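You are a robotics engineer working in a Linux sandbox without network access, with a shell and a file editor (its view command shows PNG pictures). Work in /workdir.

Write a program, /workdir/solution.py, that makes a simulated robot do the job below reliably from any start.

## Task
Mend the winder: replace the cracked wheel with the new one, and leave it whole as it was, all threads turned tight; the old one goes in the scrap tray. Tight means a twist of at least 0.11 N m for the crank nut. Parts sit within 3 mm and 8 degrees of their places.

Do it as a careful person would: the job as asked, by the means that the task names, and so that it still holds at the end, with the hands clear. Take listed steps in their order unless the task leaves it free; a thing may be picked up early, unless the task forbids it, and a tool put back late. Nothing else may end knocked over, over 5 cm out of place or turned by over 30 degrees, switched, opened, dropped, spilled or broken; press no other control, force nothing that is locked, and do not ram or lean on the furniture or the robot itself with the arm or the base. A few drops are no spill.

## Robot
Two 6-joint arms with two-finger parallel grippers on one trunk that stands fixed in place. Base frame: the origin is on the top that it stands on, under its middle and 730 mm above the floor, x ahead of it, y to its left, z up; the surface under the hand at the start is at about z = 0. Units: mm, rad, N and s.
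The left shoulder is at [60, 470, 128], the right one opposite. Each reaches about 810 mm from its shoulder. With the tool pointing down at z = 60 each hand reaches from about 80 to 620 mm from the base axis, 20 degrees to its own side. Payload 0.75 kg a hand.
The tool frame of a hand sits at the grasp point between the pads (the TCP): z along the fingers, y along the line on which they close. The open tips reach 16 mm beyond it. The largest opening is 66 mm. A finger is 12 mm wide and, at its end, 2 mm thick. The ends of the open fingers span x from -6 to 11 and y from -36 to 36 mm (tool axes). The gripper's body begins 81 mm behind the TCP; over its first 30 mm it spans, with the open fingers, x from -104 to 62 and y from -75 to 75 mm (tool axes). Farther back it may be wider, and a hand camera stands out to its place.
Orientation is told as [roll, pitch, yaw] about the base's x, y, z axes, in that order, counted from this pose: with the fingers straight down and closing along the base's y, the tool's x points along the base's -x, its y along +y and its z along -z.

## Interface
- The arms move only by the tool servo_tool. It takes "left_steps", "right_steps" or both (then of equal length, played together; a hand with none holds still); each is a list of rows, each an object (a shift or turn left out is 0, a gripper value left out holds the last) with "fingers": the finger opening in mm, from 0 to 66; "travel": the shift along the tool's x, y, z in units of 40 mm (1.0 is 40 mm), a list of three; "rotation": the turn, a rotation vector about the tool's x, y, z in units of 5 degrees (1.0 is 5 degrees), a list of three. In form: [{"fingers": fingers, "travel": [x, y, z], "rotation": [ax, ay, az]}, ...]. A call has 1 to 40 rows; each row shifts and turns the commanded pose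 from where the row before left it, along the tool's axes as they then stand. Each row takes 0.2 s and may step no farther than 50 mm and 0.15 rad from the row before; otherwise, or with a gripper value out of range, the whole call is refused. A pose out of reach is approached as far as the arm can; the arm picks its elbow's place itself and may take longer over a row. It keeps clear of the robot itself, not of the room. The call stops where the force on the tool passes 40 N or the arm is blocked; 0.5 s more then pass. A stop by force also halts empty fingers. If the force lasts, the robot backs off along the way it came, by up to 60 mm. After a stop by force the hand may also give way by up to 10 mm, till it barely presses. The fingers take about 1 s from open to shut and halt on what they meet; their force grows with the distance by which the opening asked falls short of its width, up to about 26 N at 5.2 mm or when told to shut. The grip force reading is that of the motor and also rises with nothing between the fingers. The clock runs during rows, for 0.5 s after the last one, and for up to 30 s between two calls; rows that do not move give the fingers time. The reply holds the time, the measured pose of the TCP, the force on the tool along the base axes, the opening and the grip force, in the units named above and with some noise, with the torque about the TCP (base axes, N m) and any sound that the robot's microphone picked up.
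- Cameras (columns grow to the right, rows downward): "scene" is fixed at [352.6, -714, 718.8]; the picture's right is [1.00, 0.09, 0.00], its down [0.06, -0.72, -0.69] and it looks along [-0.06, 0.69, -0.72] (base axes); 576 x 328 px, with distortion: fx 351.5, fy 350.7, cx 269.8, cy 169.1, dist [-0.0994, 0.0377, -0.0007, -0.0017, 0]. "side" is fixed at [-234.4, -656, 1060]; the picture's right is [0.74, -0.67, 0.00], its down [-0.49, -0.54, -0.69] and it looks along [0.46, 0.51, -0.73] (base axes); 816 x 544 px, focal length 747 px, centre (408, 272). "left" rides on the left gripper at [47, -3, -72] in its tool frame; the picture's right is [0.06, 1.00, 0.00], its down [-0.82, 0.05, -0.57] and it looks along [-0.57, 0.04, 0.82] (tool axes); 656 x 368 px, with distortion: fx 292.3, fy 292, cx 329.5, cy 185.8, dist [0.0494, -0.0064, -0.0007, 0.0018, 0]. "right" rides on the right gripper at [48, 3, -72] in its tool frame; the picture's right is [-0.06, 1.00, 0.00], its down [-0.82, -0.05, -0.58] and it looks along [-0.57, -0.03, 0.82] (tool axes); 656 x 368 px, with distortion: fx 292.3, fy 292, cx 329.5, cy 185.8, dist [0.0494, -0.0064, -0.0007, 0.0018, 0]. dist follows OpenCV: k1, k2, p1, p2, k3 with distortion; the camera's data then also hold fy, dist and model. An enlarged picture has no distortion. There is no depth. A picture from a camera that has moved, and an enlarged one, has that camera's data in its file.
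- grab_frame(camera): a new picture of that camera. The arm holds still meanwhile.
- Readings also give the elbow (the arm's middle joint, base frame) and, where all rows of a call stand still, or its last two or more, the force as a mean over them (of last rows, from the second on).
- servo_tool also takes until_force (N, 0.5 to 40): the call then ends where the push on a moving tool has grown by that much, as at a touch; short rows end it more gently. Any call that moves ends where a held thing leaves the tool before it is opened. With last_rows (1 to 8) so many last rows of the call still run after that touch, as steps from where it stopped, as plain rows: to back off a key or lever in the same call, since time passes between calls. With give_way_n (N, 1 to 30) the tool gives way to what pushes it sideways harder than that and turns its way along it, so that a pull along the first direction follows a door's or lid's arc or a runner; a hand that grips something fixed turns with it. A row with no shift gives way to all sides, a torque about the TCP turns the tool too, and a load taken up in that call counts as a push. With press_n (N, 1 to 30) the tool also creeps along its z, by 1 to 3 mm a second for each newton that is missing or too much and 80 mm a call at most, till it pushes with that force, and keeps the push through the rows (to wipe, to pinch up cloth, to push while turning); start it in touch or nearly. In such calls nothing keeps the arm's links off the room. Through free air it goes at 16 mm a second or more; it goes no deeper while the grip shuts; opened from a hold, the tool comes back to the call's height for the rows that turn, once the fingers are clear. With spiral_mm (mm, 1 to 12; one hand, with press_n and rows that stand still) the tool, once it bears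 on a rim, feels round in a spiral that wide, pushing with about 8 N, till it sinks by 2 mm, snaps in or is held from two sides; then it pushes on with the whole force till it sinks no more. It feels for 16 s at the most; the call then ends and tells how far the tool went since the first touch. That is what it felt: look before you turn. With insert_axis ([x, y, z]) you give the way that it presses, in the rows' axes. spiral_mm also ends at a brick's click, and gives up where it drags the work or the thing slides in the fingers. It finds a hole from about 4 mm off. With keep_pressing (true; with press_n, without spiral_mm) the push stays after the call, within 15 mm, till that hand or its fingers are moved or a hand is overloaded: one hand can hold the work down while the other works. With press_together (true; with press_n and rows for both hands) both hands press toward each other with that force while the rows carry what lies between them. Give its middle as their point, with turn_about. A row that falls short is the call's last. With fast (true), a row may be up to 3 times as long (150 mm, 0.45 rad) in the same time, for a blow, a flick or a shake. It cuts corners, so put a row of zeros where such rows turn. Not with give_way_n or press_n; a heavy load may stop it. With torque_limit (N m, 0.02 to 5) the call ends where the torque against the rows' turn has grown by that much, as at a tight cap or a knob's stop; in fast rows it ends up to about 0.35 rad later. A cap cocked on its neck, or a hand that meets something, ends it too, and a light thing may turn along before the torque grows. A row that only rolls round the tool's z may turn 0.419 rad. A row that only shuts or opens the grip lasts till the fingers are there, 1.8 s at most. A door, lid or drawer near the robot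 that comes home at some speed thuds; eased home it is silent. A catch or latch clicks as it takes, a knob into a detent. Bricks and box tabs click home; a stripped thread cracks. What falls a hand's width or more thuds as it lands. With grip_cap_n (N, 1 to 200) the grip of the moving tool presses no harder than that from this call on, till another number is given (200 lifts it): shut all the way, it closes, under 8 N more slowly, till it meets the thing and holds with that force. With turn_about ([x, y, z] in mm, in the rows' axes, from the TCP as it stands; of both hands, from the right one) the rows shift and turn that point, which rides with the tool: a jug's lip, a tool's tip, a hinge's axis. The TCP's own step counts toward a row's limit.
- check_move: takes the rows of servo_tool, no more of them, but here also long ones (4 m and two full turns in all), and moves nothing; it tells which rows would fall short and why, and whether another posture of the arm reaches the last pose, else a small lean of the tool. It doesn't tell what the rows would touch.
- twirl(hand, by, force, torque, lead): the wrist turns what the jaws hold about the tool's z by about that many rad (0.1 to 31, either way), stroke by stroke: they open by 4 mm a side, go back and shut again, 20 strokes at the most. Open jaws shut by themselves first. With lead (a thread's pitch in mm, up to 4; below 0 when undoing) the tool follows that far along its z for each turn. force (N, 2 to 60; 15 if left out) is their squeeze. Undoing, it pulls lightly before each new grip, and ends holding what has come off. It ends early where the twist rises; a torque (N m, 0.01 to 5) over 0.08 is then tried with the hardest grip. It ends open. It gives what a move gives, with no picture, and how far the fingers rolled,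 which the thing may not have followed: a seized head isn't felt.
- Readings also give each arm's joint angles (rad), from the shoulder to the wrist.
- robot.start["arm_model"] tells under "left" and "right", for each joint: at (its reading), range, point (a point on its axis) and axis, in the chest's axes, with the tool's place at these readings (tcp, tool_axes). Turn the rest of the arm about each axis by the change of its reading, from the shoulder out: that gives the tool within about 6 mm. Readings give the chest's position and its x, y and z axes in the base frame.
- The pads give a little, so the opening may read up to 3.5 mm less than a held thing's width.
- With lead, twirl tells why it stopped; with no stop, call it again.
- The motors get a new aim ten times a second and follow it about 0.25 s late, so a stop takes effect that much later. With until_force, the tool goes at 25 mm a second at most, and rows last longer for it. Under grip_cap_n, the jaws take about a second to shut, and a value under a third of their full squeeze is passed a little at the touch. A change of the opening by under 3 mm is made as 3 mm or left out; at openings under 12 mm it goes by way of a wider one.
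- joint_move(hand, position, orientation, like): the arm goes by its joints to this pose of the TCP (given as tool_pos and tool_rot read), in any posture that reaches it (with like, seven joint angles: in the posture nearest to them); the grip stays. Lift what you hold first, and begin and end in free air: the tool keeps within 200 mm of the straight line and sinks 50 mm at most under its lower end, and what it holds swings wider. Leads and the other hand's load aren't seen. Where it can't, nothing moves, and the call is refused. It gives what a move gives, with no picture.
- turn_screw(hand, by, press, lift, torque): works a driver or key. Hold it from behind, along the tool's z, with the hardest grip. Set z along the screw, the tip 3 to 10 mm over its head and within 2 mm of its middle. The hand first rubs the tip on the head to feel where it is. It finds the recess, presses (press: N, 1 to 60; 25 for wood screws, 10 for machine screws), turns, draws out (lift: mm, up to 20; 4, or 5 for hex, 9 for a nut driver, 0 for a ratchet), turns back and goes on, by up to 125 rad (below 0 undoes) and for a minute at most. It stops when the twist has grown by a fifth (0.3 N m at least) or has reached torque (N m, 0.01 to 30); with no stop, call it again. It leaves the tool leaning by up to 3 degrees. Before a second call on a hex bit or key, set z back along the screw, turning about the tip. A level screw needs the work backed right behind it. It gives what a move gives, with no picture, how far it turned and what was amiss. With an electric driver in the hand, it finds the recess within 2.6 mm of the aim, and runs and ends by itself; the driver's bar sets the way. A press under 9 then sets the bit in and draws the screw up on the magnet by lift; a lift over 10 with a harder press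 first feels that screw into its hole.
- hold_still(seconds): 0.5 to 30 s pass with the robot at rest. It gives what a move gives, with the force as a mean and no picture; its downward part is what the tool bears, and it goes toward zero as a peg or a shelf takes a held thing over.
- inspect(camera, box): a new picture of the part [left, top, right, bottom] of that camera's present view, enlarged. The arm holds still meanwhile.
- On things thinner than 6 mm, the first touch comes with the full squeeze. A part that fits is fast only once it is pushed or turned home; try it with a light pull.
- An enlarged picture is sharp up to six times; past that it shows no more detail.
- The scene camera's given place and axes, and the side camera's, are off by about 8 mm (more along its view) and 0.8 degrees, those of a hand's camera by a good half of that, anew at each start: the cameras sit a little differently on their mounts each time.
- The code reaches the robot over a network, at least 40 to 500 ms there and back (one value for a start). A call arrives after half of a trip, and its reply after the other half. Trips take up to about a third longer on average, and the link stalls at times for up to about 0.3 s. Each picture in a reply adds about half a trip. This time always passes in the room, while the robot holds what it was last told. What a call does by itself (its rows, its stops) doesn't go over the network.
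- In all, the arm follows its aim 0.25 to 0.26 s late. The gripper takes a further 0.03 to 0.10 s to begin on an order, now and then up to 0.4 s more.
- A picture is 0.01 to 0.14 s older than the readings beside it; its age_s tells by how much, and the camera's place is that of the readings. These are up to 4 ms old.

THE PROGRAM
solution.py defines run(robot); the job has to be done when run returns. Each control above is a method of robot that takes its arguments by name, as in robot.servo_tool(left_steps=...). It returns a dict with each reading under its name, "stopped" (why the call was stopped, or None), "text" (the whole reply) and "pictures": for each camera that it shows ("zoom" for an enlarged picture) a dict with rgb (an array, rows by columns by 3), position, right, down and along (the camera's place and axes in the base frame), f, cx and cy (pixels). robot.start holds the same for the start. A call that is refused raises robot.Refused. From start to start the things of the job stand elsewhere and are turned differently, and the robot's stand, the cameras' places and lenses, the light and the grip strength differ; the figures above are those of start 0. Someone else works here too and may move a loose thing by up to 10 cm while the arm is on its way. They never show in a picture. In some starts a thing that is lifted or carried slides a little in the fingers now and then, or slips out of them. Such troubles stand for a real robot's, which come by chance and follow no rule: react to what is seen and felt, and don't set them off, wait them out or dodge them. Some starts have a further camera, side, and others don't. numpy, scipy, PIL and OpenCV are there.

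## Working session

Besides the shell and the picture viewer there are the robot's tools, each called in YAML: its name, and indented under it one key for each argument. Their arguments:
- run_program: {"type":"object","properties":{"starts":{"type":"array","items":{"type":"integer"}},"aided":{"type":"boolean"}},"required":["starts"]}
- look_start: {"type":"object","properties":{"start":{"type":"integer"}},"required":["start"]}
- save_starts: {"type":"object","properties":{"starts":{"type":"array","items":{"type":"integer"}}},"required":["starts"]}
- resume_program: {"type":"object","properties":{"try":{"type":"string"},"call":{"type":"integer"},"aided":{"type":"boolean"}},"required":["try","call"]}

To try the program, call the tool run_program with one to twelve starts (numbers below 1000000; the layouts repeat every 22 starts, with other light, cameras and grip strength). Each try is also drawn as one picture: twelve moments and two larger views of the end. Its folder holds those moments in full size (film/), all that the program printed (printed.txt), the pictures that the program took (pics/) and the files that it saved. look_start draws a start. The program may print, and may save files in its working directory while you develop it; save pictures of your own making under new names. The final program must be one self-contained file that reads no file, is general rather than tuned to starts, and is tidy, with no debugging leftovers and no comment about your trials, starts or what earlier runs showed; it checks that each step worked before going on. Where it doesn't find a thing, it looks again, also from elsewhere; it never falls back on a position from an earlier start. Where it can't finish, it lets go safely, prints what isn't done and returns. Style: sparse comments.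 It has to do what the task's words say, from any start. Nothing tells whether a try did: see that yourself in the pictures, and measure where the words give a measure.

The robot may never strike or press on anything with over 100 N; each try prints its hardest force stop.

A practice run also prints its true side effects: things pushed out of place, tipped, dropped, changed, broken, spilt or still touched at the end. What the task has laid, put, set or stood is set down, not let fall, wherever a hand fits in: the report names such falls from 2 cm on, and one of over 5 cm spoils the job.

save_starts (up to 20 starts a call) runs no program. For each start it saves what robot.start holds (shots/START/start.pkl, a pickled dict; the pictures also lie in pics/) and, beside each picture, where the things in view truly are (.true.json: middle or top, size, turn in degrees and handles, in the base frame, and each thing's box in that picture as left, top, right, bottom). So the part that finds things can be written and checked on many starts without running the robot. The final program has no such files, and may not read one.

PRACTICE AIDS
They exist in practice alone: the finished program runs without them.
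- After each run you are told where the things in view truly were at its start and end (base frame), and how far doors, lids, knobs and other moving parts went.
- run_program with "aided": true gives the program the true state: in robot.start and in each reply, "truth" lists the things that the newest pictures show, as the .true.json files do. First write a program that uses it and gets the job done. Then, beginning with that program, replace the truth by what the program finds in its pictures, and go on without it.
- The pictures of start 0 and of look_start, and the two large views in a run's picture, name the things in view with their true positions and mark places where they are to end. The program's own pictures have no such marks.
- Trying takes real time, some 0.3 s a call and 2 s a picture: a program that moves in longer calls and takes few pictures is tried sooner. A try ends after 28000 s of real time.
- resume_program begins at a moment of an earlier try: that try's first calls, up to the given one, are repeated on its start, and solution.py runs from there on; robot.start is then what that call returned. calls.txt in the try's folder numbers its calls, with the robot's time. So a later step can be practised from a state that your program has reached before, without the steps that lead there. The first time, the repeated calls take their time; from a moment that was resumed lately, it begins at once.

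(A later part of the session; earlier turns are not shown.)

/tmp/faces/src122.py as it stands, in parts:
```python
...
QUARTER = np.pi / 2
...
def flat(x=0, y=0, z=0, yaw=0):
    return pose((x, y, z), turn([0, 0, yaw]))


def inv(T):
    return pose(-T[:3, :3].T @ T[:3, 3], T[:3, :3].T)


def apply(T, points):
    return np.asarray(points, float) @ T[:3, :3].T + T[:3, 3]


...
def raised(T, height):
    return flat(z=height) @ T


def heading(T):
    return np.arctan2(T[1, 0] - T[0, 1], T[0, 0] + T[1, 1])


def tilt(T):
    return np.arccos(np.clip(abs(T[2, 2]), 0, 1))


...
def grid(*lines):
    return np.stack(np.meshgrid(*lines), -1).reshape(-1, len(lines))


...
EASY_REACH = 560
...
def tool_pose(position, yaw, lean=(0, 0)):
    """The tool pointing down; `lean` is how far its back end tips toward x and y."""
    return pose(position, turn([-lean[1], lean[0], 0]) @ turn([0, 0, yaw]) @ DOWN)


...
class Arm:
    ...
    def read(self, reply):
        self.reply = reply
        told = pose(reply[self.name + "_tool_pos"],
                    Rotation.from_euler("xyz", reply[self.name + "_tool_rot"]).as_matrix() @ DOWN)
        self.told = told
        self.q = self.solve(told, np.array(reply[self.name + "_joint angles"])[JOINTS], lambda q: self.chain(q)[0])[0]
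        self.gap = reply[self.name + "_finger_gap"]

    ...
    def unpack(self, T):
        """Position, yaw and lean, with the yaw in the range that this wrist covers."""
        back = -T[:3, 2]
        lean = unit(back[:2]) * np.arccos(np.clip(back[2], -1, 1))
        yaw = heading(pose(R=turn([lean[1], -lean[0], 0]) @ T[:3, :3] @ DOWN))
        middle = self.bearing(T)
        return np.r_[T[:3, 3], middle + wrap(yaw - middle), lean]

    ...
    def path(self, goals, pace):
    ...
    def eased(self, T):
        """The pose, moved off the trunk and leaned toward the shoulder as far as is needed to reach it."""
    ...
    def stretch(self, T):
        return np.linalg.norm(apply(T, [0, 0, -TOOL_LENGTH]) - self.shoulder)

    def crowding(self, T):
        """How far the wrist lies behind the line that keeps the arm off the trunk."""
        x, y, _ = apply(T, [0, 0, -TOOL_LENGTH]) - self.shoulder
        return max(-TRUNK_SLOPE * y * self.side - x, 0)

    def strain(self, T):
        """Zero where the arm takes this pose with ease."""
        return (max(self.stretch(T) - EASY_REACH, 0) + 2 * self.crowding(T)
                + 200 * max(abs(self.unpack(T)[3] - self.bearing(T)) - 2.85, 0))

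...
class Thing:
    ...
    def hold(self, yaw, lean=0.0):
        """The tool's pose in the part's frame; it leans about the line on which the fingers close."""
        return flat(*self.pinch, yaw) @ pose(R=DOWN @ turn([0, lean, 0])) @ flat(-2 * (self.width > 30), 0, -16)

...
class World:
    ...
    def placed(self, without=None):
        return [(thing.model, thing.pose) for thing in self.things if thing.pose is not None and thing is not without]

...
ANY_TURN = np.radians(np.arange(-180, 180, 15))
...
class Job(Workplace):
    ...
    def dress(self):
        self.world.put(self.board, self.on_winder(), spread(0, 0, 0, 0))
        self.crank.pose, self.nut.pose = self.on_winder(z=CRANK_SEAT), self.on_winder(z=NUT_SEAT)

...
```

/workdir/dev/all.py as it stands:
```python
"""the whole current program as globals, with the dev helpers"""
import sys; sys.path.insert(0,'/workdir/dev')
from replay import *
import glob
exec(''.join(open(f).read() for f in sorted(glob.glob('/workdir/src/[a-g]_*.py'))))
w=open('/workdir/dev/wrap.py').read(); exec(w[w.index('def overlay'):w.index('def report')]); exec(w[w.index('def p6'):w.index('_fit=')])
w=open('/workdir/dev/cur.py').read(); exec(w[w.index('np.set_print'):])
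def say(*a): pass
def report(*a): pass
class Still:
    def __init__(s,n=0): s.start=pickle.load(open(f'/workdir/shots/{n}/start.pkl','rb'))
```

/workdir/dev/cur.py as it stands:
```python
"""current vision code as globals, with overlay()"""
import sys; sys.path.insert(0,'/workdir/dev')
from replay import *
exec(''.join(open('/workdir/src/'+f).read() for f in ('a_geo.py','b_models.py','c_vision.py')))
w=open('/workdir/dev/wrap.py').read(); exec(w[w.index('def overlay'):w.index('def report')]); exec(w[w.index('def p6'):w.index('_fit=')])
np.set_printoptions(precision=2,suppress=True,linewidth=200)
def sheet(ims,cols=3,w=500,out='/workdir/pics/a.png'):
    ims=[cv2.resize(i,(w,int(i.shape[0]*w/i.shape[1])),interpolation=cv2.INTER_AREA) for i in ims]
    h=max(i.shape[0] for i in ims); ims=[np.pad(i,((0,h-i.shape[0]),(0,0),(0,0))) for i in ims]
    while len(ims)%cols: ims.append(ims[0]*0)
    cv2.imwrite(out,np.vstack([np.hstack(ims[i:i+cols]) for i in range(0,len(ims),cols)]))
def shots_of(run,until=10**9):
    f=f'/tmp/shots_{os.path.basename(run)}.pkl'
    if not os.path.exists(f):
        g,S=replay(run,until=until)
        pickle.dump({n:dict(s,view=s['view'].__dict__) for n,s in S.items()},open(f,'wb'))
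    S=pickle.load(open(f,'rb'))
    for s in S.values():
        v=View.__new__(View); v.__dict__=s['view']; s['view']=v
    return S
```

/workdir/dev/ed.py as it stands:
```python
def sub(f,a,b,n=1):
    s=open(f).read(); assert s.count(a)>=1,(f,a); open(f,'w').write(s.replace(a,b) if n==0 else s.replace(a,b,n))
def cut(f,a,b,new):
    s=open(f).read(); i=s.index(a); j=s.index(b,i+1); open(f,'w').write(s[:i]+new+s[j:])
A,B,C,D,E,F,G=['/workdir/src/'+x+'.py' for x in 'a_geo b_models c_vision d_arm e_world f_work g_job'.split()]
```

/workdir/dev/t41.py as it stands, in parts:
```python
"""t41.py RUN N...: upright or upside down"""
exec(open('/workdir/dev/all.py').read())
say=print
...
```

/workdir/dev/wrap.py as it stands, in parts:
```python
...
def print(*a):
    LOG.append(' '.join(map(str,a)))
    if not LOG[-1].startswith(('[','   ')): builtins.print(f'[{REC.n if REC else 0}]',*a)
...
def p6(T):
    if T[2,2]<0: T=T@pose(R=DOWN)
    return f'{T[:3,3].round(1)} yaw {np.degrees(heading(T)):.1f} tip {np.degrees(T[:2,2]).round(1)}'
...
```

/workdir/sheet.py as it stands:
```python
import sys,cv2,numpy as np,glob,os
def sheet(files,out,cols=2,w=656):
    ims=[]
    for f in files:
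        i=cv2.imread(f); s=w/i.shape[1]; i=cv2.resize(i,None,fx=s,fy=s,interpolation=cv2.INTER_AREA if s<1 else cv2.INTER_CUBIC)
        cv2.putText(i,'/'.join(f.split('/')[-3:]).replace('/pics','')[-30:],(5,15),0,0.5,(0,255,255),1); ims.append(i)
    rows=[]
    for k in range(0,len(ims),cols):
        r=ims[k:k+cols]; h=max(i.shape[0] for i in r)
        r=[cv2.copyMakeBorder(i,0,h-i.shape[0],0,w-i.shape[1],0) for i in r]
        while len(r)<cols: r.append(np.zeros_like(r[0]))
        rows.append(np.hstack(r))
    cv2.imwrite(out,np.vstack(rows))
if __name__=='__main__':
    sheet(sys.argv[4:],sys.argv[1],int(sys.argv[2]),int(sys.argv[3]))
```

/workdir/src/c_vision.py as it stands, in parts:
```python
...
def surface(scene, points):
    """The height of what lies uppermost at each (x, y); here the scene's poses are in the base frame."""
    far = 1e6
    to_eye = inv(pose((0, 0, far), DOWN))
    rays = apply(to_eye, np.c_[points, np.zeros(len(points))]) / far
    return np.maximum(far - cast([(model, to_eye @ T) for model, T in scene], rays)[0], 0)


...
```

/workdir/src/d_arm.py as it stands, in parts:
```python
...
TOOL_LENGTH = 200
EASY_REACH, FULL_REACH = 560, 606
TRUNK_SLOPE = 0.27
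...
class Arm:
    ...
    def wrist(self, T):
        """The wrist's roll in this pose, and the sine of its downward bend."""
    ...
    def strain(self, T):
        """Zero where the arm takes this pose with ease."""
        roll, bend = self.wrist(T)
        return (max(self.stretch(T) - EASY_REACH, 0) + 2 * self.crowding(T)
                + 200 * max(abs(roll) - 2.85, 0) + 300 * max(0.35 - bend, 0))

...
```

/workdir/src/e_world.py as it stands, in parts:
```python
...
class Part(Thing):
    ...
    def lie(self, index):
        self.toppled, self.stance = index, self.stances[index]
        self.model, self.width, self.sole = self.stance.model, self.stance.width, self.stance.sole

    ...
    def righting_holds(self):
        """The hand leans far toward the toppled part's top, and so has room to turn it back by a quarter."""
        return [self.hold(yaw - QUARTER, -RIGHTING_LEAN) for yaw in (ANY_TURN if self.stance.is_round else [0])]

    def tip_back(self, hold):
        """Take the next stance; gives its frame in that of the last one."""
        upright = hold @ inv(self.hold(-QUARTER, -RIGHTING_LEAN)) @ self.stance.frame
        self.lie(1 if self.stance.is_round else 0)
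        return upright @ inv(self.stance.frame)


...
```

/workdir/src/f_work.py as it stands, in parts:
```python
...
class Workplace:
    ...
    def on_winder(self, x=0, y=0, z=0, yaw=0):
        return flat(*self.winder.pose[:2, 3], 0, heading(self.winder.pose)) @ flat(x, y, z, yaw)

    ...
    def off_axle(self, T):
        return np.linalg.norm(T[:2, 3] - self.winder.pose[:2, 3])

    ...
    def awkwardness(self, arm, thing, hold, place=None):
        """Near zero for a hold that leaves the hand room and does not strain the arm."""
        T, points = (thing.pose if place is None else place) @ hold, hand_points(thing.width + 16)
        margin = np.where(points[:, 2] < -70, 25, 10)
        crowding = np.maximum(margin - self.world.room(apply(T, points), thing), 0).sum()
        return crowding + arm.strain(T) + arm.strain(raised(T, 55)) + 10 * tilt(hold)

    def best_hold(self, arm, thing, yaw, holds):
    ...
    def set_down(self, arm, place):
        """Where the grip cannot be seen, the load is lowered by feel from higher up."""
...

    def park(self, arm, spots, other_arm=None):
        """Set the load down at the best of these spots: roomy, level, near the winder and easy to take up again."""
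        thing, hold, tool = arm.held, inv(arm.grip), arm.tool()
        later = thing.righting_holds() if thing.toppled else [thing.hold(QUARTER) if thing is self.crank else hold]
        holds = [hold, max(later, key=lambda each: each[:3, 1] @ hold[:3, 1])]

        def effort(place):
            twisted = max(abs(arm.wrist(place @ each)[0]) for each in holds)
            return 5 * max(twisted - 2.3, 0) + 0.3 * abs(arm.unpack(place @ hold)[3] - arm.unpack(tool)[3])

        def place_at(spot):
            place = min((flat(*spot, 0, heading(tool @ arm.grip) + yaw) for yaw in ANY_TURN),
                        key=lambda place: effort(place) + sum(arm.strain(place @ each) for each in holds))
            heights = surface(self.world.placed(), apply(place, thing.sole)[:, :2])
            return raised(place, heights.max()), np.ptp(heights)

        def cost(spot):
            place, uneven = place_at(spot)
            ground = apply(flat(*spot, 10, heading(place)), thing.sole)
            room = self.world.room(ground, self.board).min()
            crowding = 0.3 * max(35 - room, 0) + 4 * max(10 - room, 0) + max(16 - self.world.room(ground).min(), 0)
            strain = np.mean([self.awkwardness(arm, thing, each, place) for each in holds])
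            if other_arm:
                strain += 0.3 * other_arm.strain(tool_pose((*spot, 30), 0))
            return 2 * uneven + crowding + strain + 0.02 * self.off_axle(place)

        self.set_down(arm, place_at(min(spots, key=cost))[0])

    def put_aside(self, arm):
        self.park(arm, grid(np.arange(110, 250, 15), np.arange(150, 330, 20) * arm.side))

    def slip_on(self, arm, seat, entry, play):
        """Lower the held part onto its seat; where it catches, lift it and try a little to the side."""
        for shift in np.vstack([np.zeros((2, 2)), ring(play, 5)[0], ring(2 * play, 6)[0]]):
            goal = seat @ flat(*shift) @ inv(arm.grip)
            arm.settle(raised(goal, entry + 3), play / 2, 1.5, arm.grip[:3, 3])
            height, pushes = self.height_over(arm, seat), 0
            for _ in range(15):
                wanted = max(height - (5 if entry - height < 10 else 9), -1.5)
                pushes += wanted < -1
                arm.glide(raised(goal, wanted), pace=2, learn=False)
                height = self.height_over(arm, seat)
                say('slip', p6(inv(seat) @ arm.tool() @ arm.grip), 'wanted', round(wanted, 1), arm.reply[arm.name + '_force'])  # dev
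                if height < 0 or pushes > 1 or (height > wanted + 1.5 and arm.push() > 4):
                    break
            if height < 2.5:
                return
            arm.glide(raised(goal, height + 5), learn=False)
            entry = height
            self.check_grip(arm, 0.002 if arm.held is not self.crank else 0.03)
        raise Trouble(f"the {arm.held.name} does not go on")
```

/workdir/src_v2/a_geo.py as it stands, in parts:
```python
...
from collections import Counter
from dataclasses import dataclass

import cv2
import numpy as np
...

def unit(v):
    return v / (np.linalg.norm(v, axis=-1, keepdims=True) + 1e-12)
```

```bash
cd /workdir && cat > dev/t44.py <<'EOF'
exec(open('/workdir/dev/all.py').read())
import time
def mk(ax):
    j=Job(Still()); j.winder.pose=flat(*ax); j.dress(); j.tray.pose=flat(ax[0],ax[1]-300,8); j.new_wheel.pose=flat(ax[0]-30,ax[1]+180,8)
    return j
for ax in ((322,40),(372,140),(272,-10)):
    j=mk(ax)
    for arm,part,idx in ((j.left,j.nut,0),(j.right,j.nut,0),(j.left,j.crank,0),(j.left,j.nut,2),(j.left,j.nut,1),(j.right,j.nut,2),(j.left,j.crank,1),(j.left,j.crank,2),(j.left,j.crank,3)):
        if arm is j.right and ax[1]>0: continue
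        j.nut.pose=j.crank.pose=None
        part.lie(idx); hold=part.hold(QUARTER,0.1*(part is j.crank))
        T=j.on_winder(z=92)@hold
        arm.q=arm.path([arm.eased(T)],20)[-1]; arm.held=part; arm.grip=inv(hold)
        def sd(a,place):
            global P; P=place
        j.set_down=sd
        while True:
            t0=time.time(); j.put_aside(arm); dt=time.time()-t0
            try: q=arm.path([raised(P@inv(arm.grip),80),P@inv(arm.grip)],20)[-1]
            except Trouble as e: print('   TROUBLE',e); break
            arm.q=q
            print(ax,arm.name,part.name,part.toppled,p6(P),'tool',p6(P@inv(arm.grip))[20:],'q',q,'wrist',np.round(arm.wrist(P@inv(arm.grip)),2),'awk',round(j.awkwardness(arm,part,inv(arm.grip),P)),f'{dt:.1f}s')
            if not part.toppled: break
            part.pose=P; h=j.best_hold(arm,part,-QUARTER*arm.side,None)
            try: q=arm.path([raised(P@h,80),P@h],20)[-1]
            except Trouble as e: print('   TROUBLE',e); break
            arm.q=q
            print('     next',round(tilt(h),2),p6(P@h)[20:],'q',q,'wrist',np.round(arm.wrist(P@h),2),'awk',round(j.awkwardness(arm,part,h)))
            if tilt(h)<0.8: break
            arm.grip=inv(h)@part.tip_back(h); part.pose=None
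        part.lie(0); arm.held=None; arm.read(j.robot.start)
EOF
timeout 550 python3 dev/t44.py
```

```text
(322, 40) left nut 0 [170. 150.   0.] yaw -30.0 tip [0. 0.] tool yaw 60.0 tip [0. 0.] q [1.24 0.17 2.1  0.   0.87 2.29] wrist [2.29 0.77] awk 0 1.8s
(322, 40) left crank 0 [140. 150.   0.] yaw -45.0 tip [0. 0.] tool yaw 45.0 tip [4. 4.] q [1.24 0.11 2.2  0.13 0.79 1.94] wrist [1.94 0.71] awk 1 1.8s
(322, 40) left nut 2 [110. 310.   0.] yaw -165.0 tip [0. 0.] tool yaw -75.0 tip [0. 0.] q [ 1.27 -0.33  2.68 -0.    0.78 -0.04] wrist [-0.04  0.73] awk 0 1.7s
   TROUBLE the left hand cannot reach [108. 317.  66.]
(322, 40) left nut 1 [170. 310.   0.] yaw -15.0 tip [0. 0.] tool yaw 75.0 tip [0. 0.] q [ 0.95 -0.28  2.61  0.    0.81  2.26] wrist [2.26 0.74] awk 0 1.7s
     next 0.9 yaw -105.0 tip [11.6 43.4] q [ 0.01 -0.04  2.83  1.09  1.03 -2.74] wrist [-2.7   0.42] awk 10
(322, 40) left nut 0 [140. 310.   0.] yaw -0.0 tip [0. 0.] tool yaw -90.0 tip [ -0.  -35.6] q [ 1.31  0.22  2.27 -0.17  1.32 -0.17] wrist [-0.17  0.96] awk 39 1.8s
(322, 40) left crank 1 [125. 310.   0.] yaw -15.0 tip [0. 0.] tool yaw 75.0 tip [1.5 5.5] q [ 1.08 -0.41  2.74  0.1   0.75  2.32] wrist [2.33 0.7 ] awk 1 1.8s
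     next 0.9 yaw -105.0 tip [11.6 43.4] q [ 0.02 -0.13  2.98  1.12  1.   -2.8 ] wrist [-2.74  0.39] awk 11
(322, 40) left crank 0 [155. 310.   0.] yaw 105.0 tip [0. 0.] tool yaw -75.0 tip [ 11.2 -41.9] q [ 1.31  0.31  2.12 -0.    1.57 -0.  ] wrist [-0.  1.] awk 42 1.8s
(322, 40) left crank 2 [170. 310.   0.] yaw -15.0 tip [0. 0.] tool yaw 75.0 tip [1.5 5.5] q [ 0.86 -0.31  2.66  0.12  0.74  2.08] wrist [2.08 0.69] awk 1 2.0s
     next 0.9 yaw -105.0 tip [11.6 43.4] q [ 0.01 -0.02  2.83  1.1   1.02 -2.75] wrist [-2.71  0.41] awk 11
(322, 40) left crank 0 [110. 290.   0.] yaw -90.0 tip [0. 0.] tool yaw -90.0 tip [ -0.  -43.4] q [ 1.29  0.34  2.06 -0.21  1.58 -0.19] wrist [-0.19  0.98] awk 63 1.9s
(322, 40) left crank 3 [170. 310.   0.] yaw -15.0 tip [0. 0.] tool yaw 75.0 tip [1.5 5.5] q [ 0.86 -0.31  2.66  0.12  0.73  2.08] wrist [2.08 0.69] awk 1 1.9s
     next 0.9 yaw -105.0 tip [11.6 43.4] q [ 0.01 -0.01  2.83  1.1   1.02 -2.77] wrist [-2.73  0.4 ] awk 13
(322, 40) left crank 0 [155. 310.   0.] yaw -15.0 tip [0. 0.] tool yaw -105.0 tip [ -9.8 -36.5] q [ 1.3   0.05  2.42 -0.35  1.34 -0.34] wrist [-0.34  0.92] awk 7 1.8s
(372, 140) left nut 0 [230. 150.   0.] yaw -30.0 tip [0. 0.] tool yaw 60.0 tip [0. 0.] q [1.08 0.23 2.01 0.   0.9  2.13] wrist [2.13 0.79] awk 0 1.8s
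(372, 140) left crank 0 [200. 150.   0.] yaw -30.0 tip [0. 0.] tool yaw 60.0 tip [2.9 5. ] q [1.08 0.16 2.13 0.12 0.8  2.05] wrist [2.05 0.72] awk 1 1.9s
(372, 140) left nut 2 [230. 290.   0.] yaw -30.0 tip [0. 0.] tool yaw 60.0 tip [0. 0.] q [ 0.8  -0.08  2.44  0.    0.78  1.84] wrist [1.84 0.72] awk 0 1.8s
     next 0.9 yaw 60.0 tip [-22.4 -38.9] q [ 1.3   0.36  2.17 -0.6   1.38  2.71] wrist [2.7  0.81] awk 10
(372, 140) left nut 1 [110. 310.   0.] yaw 15.0 tip [0. 0.] tool yaw -75.0 tip [  9.2 -34.4] q [ 1.29  0.19  2.28 -0.01  1.34 -0.02] wrist [-0.01  0.98] awk 7 1.8s
   TROUBLE the left hand cannot reach [108. 317.  56.]
(372, 140) left nut 1 [140. 310.   0.] yaw -15.0 tip [0. 0.] tool yaw 75.0 tip [0. 0.] q [ 1.09 -0.34  2.66  0.    0.81  2.4 ] wrist [2.4  0.75] awk 0 1.7s
     next 0.9 yaw -105.0 tip [11.6 43.4] q [ 0.02 -0.11  2.93  1.11  1.01 -2.77] wrist [-2.72  0.4 ] awk 9
(372, 140) left nut 0 [200. 230.   0.] yaw -15.0 tip [0. 0.] tool yaw -105.0 tip [ -9.2 -34.4] q [ 1.29  0.4   1.95 -0.33  1.4  -0.38] wrist [-0.38  0.93] awk 7 1.9s
(372, 140) left crank 1 [110. 190.   0.] yaw -60.0 tip [0. 0.] tool yaw 30.0 tip [5.  2.9] q [ 1.31 -0.    2.33  0.14  0.79  1.73] wrist [1.74 0.72] awk 1 1.8s
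     next 0.9 yaw -150.0 tip [38.9 22.4] q [ 0.8   0.23  2.39  1.01  1.11 -2.57] wrist [-2.55  0.48] awk 9
(372, 140) left crank 0 [170. 270.   0.] yaw 105.0 tip [0. 0.] tool yaw -75.0 tip [ 11.2 -41.9] q [ 1.3   0.4   1.95 -0.01  1.65 -0.01] wrist [-0.01  1.  ] awk 9 1.7s
(372, 140) left crank 2 [110. 190.   0.] yaw -60.0 tip [0. 0.] tool yaw 30.0 tip [5.  2.9] q [ 1.31 -0.    2.33  0.14  0.79  1.73] wrist [1.74 0.72] awk 1 1.9s
     next 0.9 yaw -150.0 tip [38.9 22.4] q [ 0.8   0.23  2.39  1.01  1.11 -2.57] wrist [-2.55  0.48] awk 9
(372, 140) left crank 0 [155. 270.   0.] yaw -105.0 tip [0. 0.] tool yaw -105.0 tip [-11.2 -41.9] q [ 1.31  0.4   1.95 -0.39  1.57 -0.36] wrist [-0.37  0.92] awk 10 1.8s
(372, 140) left crank 3 [110. 190.   0.] yaw -60.0 tip [0. 0.] tool yaw 30.0 tip [5.  2.9] q [1.31 0.   2.33 0.14 0.78 1.73] wrist [1.74 0.71] awk 1 1.8s
     next 0.9 yaw -150.0 tip [38.9 22.4] q [ 0.8   0.24  2.39  1.02  1.11 -2.58] wrist [-2.56  0.48] awk 9
(372, 140) left crank 0 [200. 190.   0.] yaw -15.0 tip [0. 0.] tool yaw -105.0 tip [ -9.8 -36.5] q [ 1.27  0.36  1.93 -0.36  1.5  -0.42] wrist [-0.42  0.93] awk 7 1.8s
(272, -10) left nut 0 [125. 230.   0.] yaw -45.0 tip [0. 0.] tool yaw 45.0 tip [0. 0.] q [ 1.31 -0.08  2.43  0.    0.78  2.09] wrist [2.09 0.72] awk 0 1.8s
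(272, -10) right nut 0 [ 125. -230.    0.] yaw 0.0 tip [0. 0.] tool 5] yaw 90.0 tip [0. 0.] q [ 1.31 -0.07  2.43 -0.    0.78 -0.27] wrist [0.27 0.72] awk 0 1.7s
(272, -10) left crank 0 [110. 310.   0.] yaw -30.0 tip [0. 0.] tool yaw 60.0 tip [2.9 5. ] q [ 1.11 -0.41  2.76  0.12  0.74  2.07] wrist [2.07 0.7 ] awk 1 1.8s
(272, -10) left nut 2 [110. 310.   0.] yaw -165.0 tip [0. 0.] tool yaw -75.0 tip [0. 0.] q [ 1.27 -0.33  2.68 -0.    0.78 -0.04] wrist [-0.04  0.73] awk 0 1.8s
     next 0.9 yaw -105.0 tip [11.6 43.4] q [ 0.02 -0.13  3.03  1.16  0.98 -2.86] wrist [-2.79  0.37] awk 9
(272, -10) left nut 1 [215. 270.   8.] yaw -30.0 tip [0. 0.] tool yaw -120.0 tip [-17.8 -30.8] q [ 1.3   0.23  2.17 -0.48  1.28 -0.52] wrist [-0.53  0.85] awk 53 1.9s
     next 0.9 yaw -120.0 tip [22.4 38.9] q [ 0.24  0.13  2.5   0.99  1.12 -2.59] wrist [-2.57  0.5 ] awk 10
(272, -10) left nut 0 [245. 170.  46.] yaw -30.0 tip [0. 0.] tool yaw -120.0 tip [-17.8 -30.8] q [ 1.3   0.43  1.7  -0.46  1.52 -0.65] wrist [-0.66  0.89] awk 21 1.8s
(272, -10) left nut 1 [110. 290.   0.] yaw -30.0 tip [0. 0.] tool yaw 60.0 tip [0. 0.] q [ 1.28 -0.31  2.64  0.    0.81  2.33] wrist [2.33 0.74] awk 0 1.7s
     next 0.9 yaw -120.0 tip [22.4 38.9] q [ 0.28 -0.07  2.88  1.11  1.02 -2.76] wrist [-2.71  0.4 ] awk 9
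(272, -10) left nut 0 [245. 170.  46.] yaw -30.0 tip [0. 0.] tool yaw -120.0 tip [-17.8 -30.8] q [ 1.3   0.43  1.7  -0.46  1.52 -0.65] wrist [-0.66  0.89] awk 21 1.8s
(272, -10) right nut 2 [ 110. -310.    0.] yaw -15.0 tip [0. 0.] tool  ] yaw 75.0 tip [0. 0.] q [ 1.27 -0.32  2.68 -0.    0.78 -0.04] wrist [0.04 0.73] awk 0 1.7s
   TROUBLE the right hand cannot reach [ 108. -317.   66.]
(272, -10) left crank 1 [110. 290.   0.] yaw -30.0 tip [0. 0.] tool yaw 60.0 tip [2.9 5. ] q [ 1.19 -0.35  2.69  0.12  0.74  2.15] wrist [2.16 0.69] awk 1 1.8s
     next 0.9 yaw -120.0 tip [22.4 38.9] q [ 0.28 -0.06  2.88  1.11  1.01 -2.77] wrist [-2.72  0.4 ] awk 11
(272, -10) left crank 0 [110. 270.   8.] yaw -135.0 tip [0. 0.] tool yaw 45.0 tip [30.7 30.7] q [0.53 0.02 2.53 0.96 1.12 0.64] wrist [0.66 0.53] awk 64 1.8s
(272, -10) left crank 2 [125. 310.   0.] yaw -15.0 tip [0. 0.] tool yaw 75.0 tip [1.5 5.5] q [ 1.08 -0.41  2.74  0.1   0.75  2.32] wrist [2.33 0.7 ] awk 1 1.7s
     next 0.9 yaw -105.0 tip [11.6 43.4] q [ 0.02 -0.13  2.98  1.12  1.   -2.8 ] wrist [-2.74  0.39] awk 9
(272, -10) left crank 0 [125. 250.   8.] yaw -90.0 tip [0. 0.] tool yaw -90.0 tip [ -0.  -43.4] q [ 1.28  0.42  1.88 -0.22  1.68 -0.22] wrist [-0.22  0.97] awk 108 1.9s
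(272, -10) left crank 3 [110. 310.   0.] yaw -15.0 tip [0. 0.] tool yaw 75.0 tip [1.5 5.5] q [ 1.17 -0.43  2.76  0.09  0.74  2.42] wrist [2.42 0.7 ] awk 1 1.7s
     next 0.9 yaw -105.0 tip [11.6 43.4] q [ 0.02 -0.16  3.03  1.14  0.99 -2.82] wrist [-2.76  0.38] awk 9
(272, -10) left crank 0 [110. 310.   0.] yaw 60.0 tip [0. 0.] tool yaw -30.0 tip [ 32.7 -18.9] q [1.   0.01 2.48 0.32 1.33 0.3 ] wrist [0.3  0.93] awk 9 1.7s
```

```bash
cd /workdir && python3 - <<'EOF'
exec(open('/workdir/dev/ed.py').read())
cut(F,"    def park(self, arm, spots, other_arm=None):","    def slip_on(",'''    def park(self, arm, spots, other_arm=None):
        """Set the load down at the best of these spots: roomy, level, near the winder and easy to take up again."""
        thing, hold, tool = arm.held, inv(arm.grip), arm.tool()
        later = thing.righting_holds() if thing.toppled else [thing.hold(QUARTER) if thing is self.crank else hold]
        holds = [hold, max(later, key=lambda each: each[:3, 1] @ hold[:3, 1])]

        def heights(place):
            return surface(self.world.placed(), apply(place, thing.sole)[:, :2])

        def costs(place):
            yield 0.02 * self.off_axle(place) + 0.3 * abs(arm.unpack(place @ hold)[3] - arm.unpack(tool)[3])
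            for each in holds:
                yield 5 * max(abs(arm.wrist(place @ each)[0]) - 2.3, 0) + arm.strain(place @ each) / 2
            if other_arm:
                yield 0.3 * other_arm.strain(tool_pose(place[:3, 3] + [0, 0, 30], 0))
            ground = apply(raised(place, 10), thing.sole)
            room = self.world.room(ground, self.board).min()
            yield 0.3 * max(35 - room, 0) + 4 * max(10 - room, 0) + max(16 - self.world.room(ground).min(), 0)
            under = heights(place)
            yield 2 * np.ptp(under)
            for each in holds:
                yield self.awkwardness(arm, thing, each, raised(place, under.max())) / 2

        best = cheapest([flat(*spot, 0, heading(tool @ arm.grip) + yaw) for spot in spots for yaw in ANY_TURN], costs)
        self.set_down(arm, raised(best, heights(best).max()))

    def put_aside(self, arm):
        needs_room = arm.held.toppled or tilt(arm.grip) > 0.55
        spots = grid(range(110, 420, 25), range(130, 420, 25)) if needs_room else grid(range(110, 250, 15), range(150, 330, 20))
        self.park(arm, spots * [1, arm.side])

''')
sub(A,"def unit(v):",'''def cheapest(options, costs):
    """The option whose costs add up to the least; `costs` yields them one by one."""
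    best, least = None, np.inf
    for option in options:
        for total in accumulate(costs(option)):
            if total >= least:
                break
        else:
            best, least = option, total
    return best


def unit(v):''')
sub(A,"from dataclasses import dataclass\n","from dataclasses import dataclass\nfrom itertools import accumulate\n")
sub(D,"""        return (max(self.stretch(T) - EASY_REACH, 0) + 2 * self.crowding(T)
""","""        return (max(self.stretch(T) - EASY_REACH, CLOSE_REACH - self.stretch(T), 0) + 2 * self.crowding(T)
""")
sub(D,"EASY_REACH, FULL_REACH = 560, 606","CLOSE_REACH, EASY_REACH, FULL_REACH = 210, 560, 606")
EOF
timeout 570 python3 dev/t44.py
```

```text
(322, 40) left nut 0 [185. 150.   0.] yaw -45.0 tip [0. 0.] tool yaw 45.0 tip [0. 0.] q [1.2  0.18 2.08 0.   0.87 1.98] wrist [1.98 0.78] awk 0 0.7s
(322, 40) left crank 0 [140. 150.   0.] yaw -45.0 tip [0. 0.] tool yaw 45.0 tip [4. 4.] q [1.24 0.11 2.2  0.13 0.79 1.94] wrist [1.94 0.71] awk 1 1.3s
(322, 40) left nut 2 [410. 405.   0.] yaw -180.0 tip [0. 0.] tool yaw -90.0 tip [0. 0.] q [ 0.2   0.22  2.03 -0.    0.89 -1.38] wrist [-1.38  0.79] awk 0 11.1s
     next 0.9 yaw -90.0 tip [-0.  44.9] q [-0.27  0.42  2.05  0.94  1.21 -2.45] wrist [-2.44  0.56] awk 9
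(322, 40) left nut 1 [185. 380.   0.] yaw -30.0 tip [0. 0.] tool yaw -120.0 tip [-17.8 -30.8] q [ 1.3  -0.02  2.59 -0.51  1.13 -0.44] wrist [-0.45  0.8 ] awk 9 7.5s
     next 0.9 yaw -120.0 tip [22.4 38.9] q [-0.25  0.1   2.62  0.64  1.23 -2.82] wrist [-2.8   0.76] awk 13
(322, 40) left nut 0 [185. 405.   0.] yaw 120.0 tip [0. 0.] tool yaw 30.0 tip [30.8 17.8] q [-0.01  0.07  2.5   0.33  1.2   0.29] wrist [0.3  0.89] awk 7 9.8s
(322, 40) left nut 1 [410. 405.   0.] yaw 0.0 tip [0. 0.] tool yaw 90.0 tip [0. 0.] q [0.17 0.2  2.03 0.   0.91 1.74] wrist [1.74 0.8 ] awk 0 7.9s
     next 0.9 yaw -90.0 tip [-0.  44.9] q [-0.27  0.41  2.05  0.93  1.22 -2.43] wrist [-2.42  0.56] awk 9
(322, 40) left nut 0 [185. 405.   0.] yaw 120.0 tip [0. 0.] tool yaw 30.0 tip [30.8 17.8] q [-0.01  0.07  2.5   0.33  1.2   0.29] wrist [0.3  0.89] awk 7 10.3s
(322, 40) left crank 1 [385. 305.   8.] yaw -30.0 tip [0. 0.] tool yaw 60.0 tip [2.9 5. ] q [0.4  0.22 1.98 0.12 0.95 1.37] wrist [1.38 0.82] awk 7 8.0s
     next 0.9 yaw -120.0 tip [22.4 38.9] q [ 0.06  0.49  1.86  0.79  1.38 -2.44] wrist [-2.43  0.69] awk 14
(322, 40) left crank 0 [310. 405.   0.] yaw -90.0 tip [0. 0.] tool yaw 90.0 tip [ 0.  43.4] q [-0.32  0.24  2.23  0.88  1.2   0.68] wrist [0.7 0.6] awk 9 8.2s
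(322, 40) left crank 2 [410. 405.   0.] yaw -135.0 tip [0. 0.] tool yaw -45.0 tip [ 4. -4.] q [ 0.22  0.27  1.94 -0.06  1.02 -0.53] wrist [-0.53  0.85] awk 3 7.9s
     next 0.9 yaw 135.0 tip [ 31.7 -31.7] q [ 0.37  0.74  1.4  -0.33  1.84  2.78] wrist [2.78 0.91] awk 25
(322, 40) left crank 0 [335. 405.   0.] yaw 0.0 tip [0. 0.] tool yaw 0.0 tip [43.4  0. ] q [0.03 0.54 1.71 0.03 1.76 0.03] wrist [0.03 0.98] awk 9 9.9s
(322, 40) left crank 3 [410. 405.   0.] yaw -135.0 tip [0. 0.] tool yaw -45.0 tip [ 4. -4.] q [ 0.22  0.27  1.95 -0.06  1.01 -0.53] wrist [-0.53  0.85] awk 3 8.5s
     next 0.9 yaw 135.0 tip [ 31.7 -31.7] q [ 0.37  0.75  1.4  -0.33  1.84  2.78] wrist [2.78 0.91] awk 31
(322, 40) left crank 0 [160. 280.   0.] yaw 135.0 tip [0. 0.] tool yaw 45.0 tip [26.7 26.7] q [ 0.64 -0.1   2.61  0.9   0.99  0.77] wrist [0.8  0.54] awk 9 5.2s
(372, 140) left nut 0 [230. 150.   0.] yaw -30.0 tip [0. 0.] tool yaw 60.0 tip [0. 0.] q [1.08 0.23 2.01 0.   0.9  2.13] wrist [2.13 0.79] awk 0 0.8s
(372, 140) left crank 0 [200. 150.   0.] yaw -30.0 tip [0. 0.] tool yaw 60.0 tip [2.9 5. ] q [1.08 0.16 2.13 0.12 0.8  2.05] wrist [2.05 0.72] awk 1 1.2s
(372, 140) left nut 2 [235. 380.   0.] yaw -45.0 tip [0. 0.] tool yaw 45.0 tip [0. 0.] q [ 0.45 -0.23  2.6   0.    0.77  1.24] wrist [1.24 0.72] awk 3 5.6s
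     next 0.9 yaw 45.0 tip [-31.7 -31.7] q [ 1.29  0.13  2.61 -0.86  1.13  2.75] wrist [2.73 0.6 ] awk 12
(372, 140) left nut 1 [210. 405.   0.] yaw 150.0 tip [0. 0.] tool yaw 60.0 tip [17.8 30.8] q [-0.24  0.    2.56  0.52  1.13  0.45] wrist [0.46 0.8 ] awk 18 6.7s
     next 0.9 yaw 60.0 tip [-22.4 -38.9] q [ 1.25  0.1   2.6  -0.67  1.22  2.8 ] wrist [2.78 0.74] awk 9
(372, 140) left nut 0 [185. 280.   0.] yaw -15.0 tip [0. 0.] tool yaw -105.0 tip [ -9.2 -34.4] q [ 1.3   0.28  2.16 -0.33  1.32 -0.35] wrist [-0.35  0.92] awk 7 6.3s
(372, 140) left nut 1 [135. 180.   0.] yaw -90.0 tip [0. 0.] tool yaw 0.0 tip [0. 0.] q [1.3  0.06 2.24 0.   0.85 1.3 ] wrist [1.3  0.76] awk 0 4.8s
     next 0.9 yaw -180.0 tip [44.9  0. ] q [ 0.88  0.43  2.    0.66  1.42 -2.61] wrist [-2.6   0.78] awk 9
(372, 140) left nut 0 [235. 330.   0.] yaw -60.0 tip [0. 0.] tool yaw -150.0 tip [-30.8 -17.8] q [ 1.3   0.    2.6  -0.84  0.94 -0.67] wrist [-0.69  0.55] awk 7 6.5s
(372, 140) left crank 1 [110. 205.   0.] yaw -60.0 tip [0. 0.] tool yaw 30.0 tip [5.  2.9] q [ 1.29 -0.04  2.38  0.14  0.78  1.72] wrist [1.72 0.71] awk 1 5.1s
     next 0.9 yaw -150.0 tip [38.9 22.4] q [ 0.76  0.21  2.43  0.99  1.12 -2.6 ] wrist [-2.58  0.5 ] awk 9
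(372, 140) left crank 0 [210. 280.   0.] yaw 90.0 tip [0. 0.] tool yaw -90.0 tip [ -0.  -43.4] q [ 1.29  0.36  2.02 -0.21  1.6  -0.19] wrist [-0.19  0.98] awk 9 5.2s
(372, 140) left crank 2 [110. 205.   0.] yaw -60.0 tip [0. 0.] tool yaw 30.0 tip [5.  2.9] q [ 1.29 -0.04  2.38  0.14  0.78  1.72] wrist [1.72 0.71] awk 1 5.0s
     next 0.9 yaw -150.0 tip [38.9 22.4] q [ 0.76  0.21  2.43  0.99  1.12 -2.6 ] wrist [-2.58  0.5 ] awk 9
(372, 140) left crank 0 [185. 330.   0.] yaw -120.0 tip [0. 0.] tool yaw -120.0 tip [-21.7 -37.6] q [ 1.3   0.25  2.22 -0.58  1.39 -0.47] wrist [-0.48  0.82] awk 9 5.1s
(372, 140) left crank 3 [110. 205.   0.] yaw -75.0 tip [0. 0.] tool yaw 15.0 tip [5.5 1.5] q [ 1.29 -0.02  2.36  0.14  0.81  1.45] wrist [1.46 0.73] awk 1 5.3s
     next 0.9 yaw -165.0 tip [43.4 11.6] q [ 0.82  0.29  2.28  0.82  1.24 -2.62] wrist [-2.6   0.65] awk 9
(372, 140) left crank 0 [210. 205.   0.] yaw -15.0 tip [0. 0.] tool yaw -105.0 tip [ -9.8 -36.5] q [ 1.23  0.33  1.97 -0.38  1.47 -0.44] wrist [-0.44  0.92] awk 7 5.1s
(272, -10) left nut 0 [125. 230.   0.] yaw -45.0 tip [0. 0.] tool yaw 45.0 tip [0. 0.] q [ 1.31 -0.08  2.43  0.    0.78  2.09] wrist [2.09 0.72] awk 0 2.4s
(272, -10) right nut 0 [ 125. -230.    0.] yaw 0.0 tip [0. 0.] tool 5] yaw 90.0 tip [0. 0.] q [ 1.31 -0.07  2.43 -0.    0.78 -0.27] wrist [0.27 0.72] awk 0 2.4s
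(272, -10) left crank 0 [125. 270.   0.] yaw -180.0 tip [0. 0.] tool yaw -90.0 tip [ 0.  -5.7] q [ 1.3  -0.09  2.46 -0.04  0.87 -0.25] wrist [-0.25  0.77] awk 1 3.9s
(272, -10) left nut 2 [410. 355.   0.] yaw -180.0 tip [0. 0.] tool yaw -90.0 tip [0. 0.] q [ 0.33  0.25  1.98 -0.    0.91 -1.24] wrist [-1.24  0.8 ] awk 0 8.8s
     next 0.9 yaw -90.0 tip [-0.  44.9] q [-0.14  0.4   2.09  1.03  1.13 -2.42] wrist [-2.4   0.47] awk 9
(272, -10) left nut 1 [410. 380.   0.] yaw -165.0 tip [0. 0.] tool yaw 105.0 tip [-9.2 34.4] q [-0.13  0.23  2.22  0.95  0.86  0.99] wrist [1.01 0.45] awk 7 7.3s
     next 0.9 yaw 105.0 tip [ 11.6 -43.4] q [ 0.56  0.64  1.59 -0.56  1.64  2.57] wrist [2.57 0.84] awk 23
(272, -10) left nut 0 [410. 280.   0.] yaw 135.0 tip [0. 0.] tool yaw 45.0 tip [25.2 25.2] q [0.21 0.57 1.63 0.56 1.38 0.76] wrist [0.77 0.83] awk 7 9.1s
(272, -10) left nut 1 [410. 280.   0.] yaw -45.0 tip [0. 0.] tool yaw 45.0 tip [0. 0.] q [0.49 0.32 1.85 0.   0.97 1.27] wrist [1.27 0.83] awk 0 7.3s
     next 0.9 yaw -135.0 tip [31.7 31.7] q [ 0.16  0.66  1.55  0.69  1.57 -2.44] wrist [-2.43  0.77] awk 9
(272, -10) left nut 0 [410. 280.   0.] yaw 120.0 tip [0. 0.] tool yaw 30.0 tip [30.8 17.8] q [0.26 0.65 1.48 0.45 1.53 0.64] wrist [0.64 0.9 ] awk 7 9.2s
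(272, -10) right nut 2 [ 410. -405.    0.] yaw 60.0 tip [0. 0.] tool  ] yaw 150.0 tip [0. 0.] q [ 0.19  0.21  2.05 -0.    0.88 -2.43] wrist [2.43 0.78] awk 0 12.1s
     next 0.9 8] yaw 150.0 tip [ 38.9 -22.4] q [-0.03  0.73  1.44  0.39  1.79 -2.73] wrist [2.73 0.9 ] awk 9
(272, -10) right nut 1 [ 360. -405.    8.] yaw 30.0 tip [0. 0.] tool 8] yaw -60.0 tip [ 17.8 -30.8] q [-0.14  0.34  2.    0.53  1.3   0.63] wrist [-0.64  0.83] awk 13 10.4s
     next 0.0 3] yaw 120.0 tip [0. 0.] q [ 0.23  0.05  2.21 -0.    0.88 -1.87] wrist [1.87 0.78] awk 0
(272, -10) left crank 1 [410. 330.   0.] yaw 0.0 tip [0. 0.] tool yaw 90.0 tip [-0.   5.7] q [0.31 0.24 1.98 0.12 0.89 1.81] wrist [1.81 0.78] awk 1 7.3s
     next 0.9 yaw -90.0 tip [-0.  44.9] q [-0.07  0.38  2.1   1.08  1.09 -2.39] wrist [-2.37  0.43] awk 9
(272, -10) left crank 0 [410. 355.   0.] yaw -150.0 tip [0. 0.] tool yaw 30.0 tip [37.6 21.7] q [0.15 0.78 1.25 0.51 1.82 0.61] wrist [0.62 0.85] awk 9 9.1s
(272, -10) left crank 2 [410. 380.   0.] yaw -15.0 tip [0. 0.] tool yaw 75.0 tip [1.5 5.5] q [0.18 0.23 2.   0.13 0.92 1.41] wrist [1.41 0.8 ] awk 1 8.7s
     next 0.9 yaw -105.0 tip [11.6 43.4] q [-0.17  0.49  1.9   0.82  1.34 -2.45] wrist [-2.44  0.67] awk 9
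(272, -10) left crank 0 [410. 355.   0.] yaw -45.0 tip [0. 0.] tool yaw -45.0 tip [ 30.7 -30.7] q [ 0.37  0.83  1.14 -0.34  1.97 -0.41] wrist [-0.41  0.87] awk 9 8.4s
(272, -10) left crank 3 [410. 380.   0.] yaw 0.0 tip [0. 0.] tool yaw 90.0 tip [-0.   5.7] q [0.18 0.22 2.03 0.13 0.88 1.67] wrist [1.67 0.77] awk 1 7.9s
     next 0.9 yaw -90.0 tip [-0.  44.9] q [-0.21  0.4   2.07  0.98  1.17 -2.43] wrist [-2.41  0.52] awk 9
(272, -10) left crank 0 [410. 355.   0.] yaw 15.0 tip [0. 0.] tool yaw -75.0 tip [  9.8 -36.5] q [ 0.5   0.46  1.75 -0.5   1.49 -0.62] wrist [-0.62  0.88] awk 8 7.1s
```

```bash
cd /workdir && ls shots/0 shots/0/pics shots/1/pics shots/4/pics; python3 sheet.py pics/a.png 3 620 $(for s in 0 1 2 4 5 17 20 21 13; do ls shots/$s/pics/*scene.png; done); cat shots/0/pics/000_scene.true.json | head -c 1500
```

```text
shots/0:
pics
start.pkl

shots/0/pics:
000_left.json
000_left.png
000_left.true.json
000_right.json
000_right.png
000_right.true.json
000_scene.json
000_scene.png
000_scene.true.json
000_side.json
000_side.png
000_side.true.json

shots/1/pics:
000_left.json
000_left.png
000_left.true.json
000_right.json
000_right.png
000_right.true.json
000_scene.json
000_scene.png
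000_scene.true.json
000_side.json
000_side.png
000_side.true.json

shots/4/pics:
000_left.json
000_left.png
000_left.true.json
000_right.json
000_right.png
000_right.true.json
000_scene.json
000_scene.png
000_scene.true.json
000_side.json
000_side.png
000_side.true.json
{"time_s": 0.0, "things": [{"name": "new wheel", "centre": [375.0, 227.0, 27.0], "size": [110.0, 110.0, 38.0], "yaw": 173.0, "tilt": 0, "foot_top_z": [8.0, 46.0], "box": [283, 100, 316, 123]}, {"name": "crank", "centre": [372.0, 12.0, 84.0], "size": [77.0, 32.0, 52.0], "yaw": 90.0, "tilt": 3, "foot_top_z": [56.0, 112.0], "box": [290, 123, 303, 155]}, {"name": "crank nut", "centre": [372.0, -10.0, 76.0], "size": [26.0, 26.0, 14.0], "yaw": -90.0, "tilt": 0, "foot_top_z": [69.0, 83.0], "box": [292, 142, 301, 150]}, {"name": "cracked wheel", "centre": [372.0, -10.0, 49.0], "size": [110.0, 110.0, 38.0], "yaw": -90.0, "tilt": 0, "foot_top_z": [30.0, 68.0], "box": [276, 142, 316, 166]}, {"name": "scrap tray", "top": [372.0, -310.0, 12.0], "size": [154.0, 154.0], "yaw": -90.0}, {"name": "winder base", "centre": [372.0, -60.0, 87.0], "size": [250.0, 130.0, 158.0], "yaw": -90.0, "tilt": 0, "foot_top_z": [8.0, 166.0], "box": [266, 141, 318, 214]}, {"name": "parts board", "centre": [372.0, -60.0, 4.0], "size": [780.0, 220.0, 8.0], "yaw": -90.0, "tilt": 0, "foot_top_z": [0.0, 8.0], "box": [232, 95, 341, 324]}, {"name": "scrap tray", "centre": [372.0, -310.0, 23.0], "size": [160.0, 160.0, 30.0], "yaw": -90.0, "tilt": 0, "foot_top_z": [8.0, 38.0], "box": [250, 218, 327, 292]}, {"name": "winder leaflet", "centre": [632.0, -41.0, 133.0], "size": [420.0, 193.0, 265.0], "yaw": -89.0, "tilt": 0, "foot_top_z": [0.0, 265.0], "box": [347, 57, 468, 249]}]}
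```

View /workdir/pics/a.png

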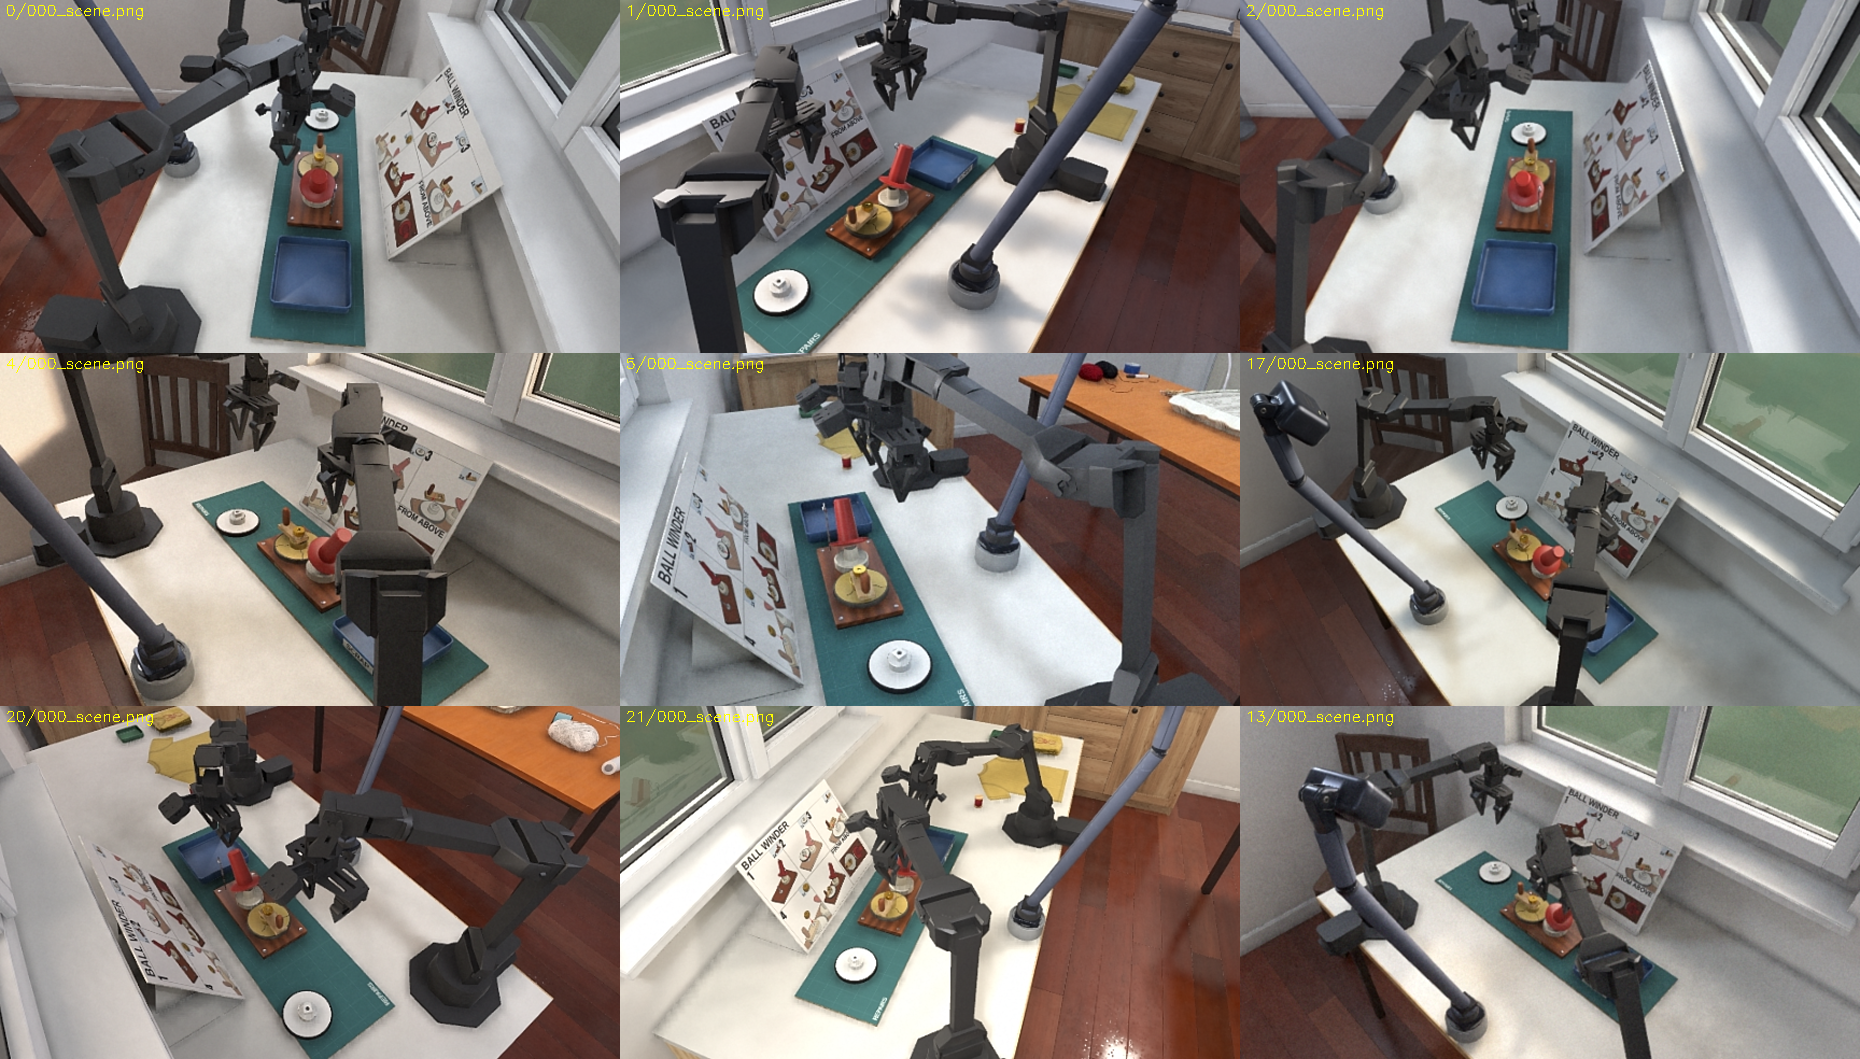

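```bash
cd /workdir && python3 - <<'EOF'
exec(open('/workdir/dev/ed.py').read())
cut(F,"    def put_aside(self, arm):","    def slip_on(",'''    def put_aside(self, arm):
        spots = grid(range(110, 250, 15), range(150, 330, 20)) * [1, arm.side]
        if arm.held.toppled or tilt(arm.grip) > 0.55:
            spots = grid(range(110, 420, 25), range(130, 420, 25)) * [1, arm.side]
        self.park(arm, spots[np.linalg.norm(spots - arm.shoulder[:2], axis=1) > 175])

''')
EOF
cat src/[a-g]_*.py dev/wrap.py dev/drops.py > solution.py && python3 -m py_compile solution.py
```

```text
(no output)
```

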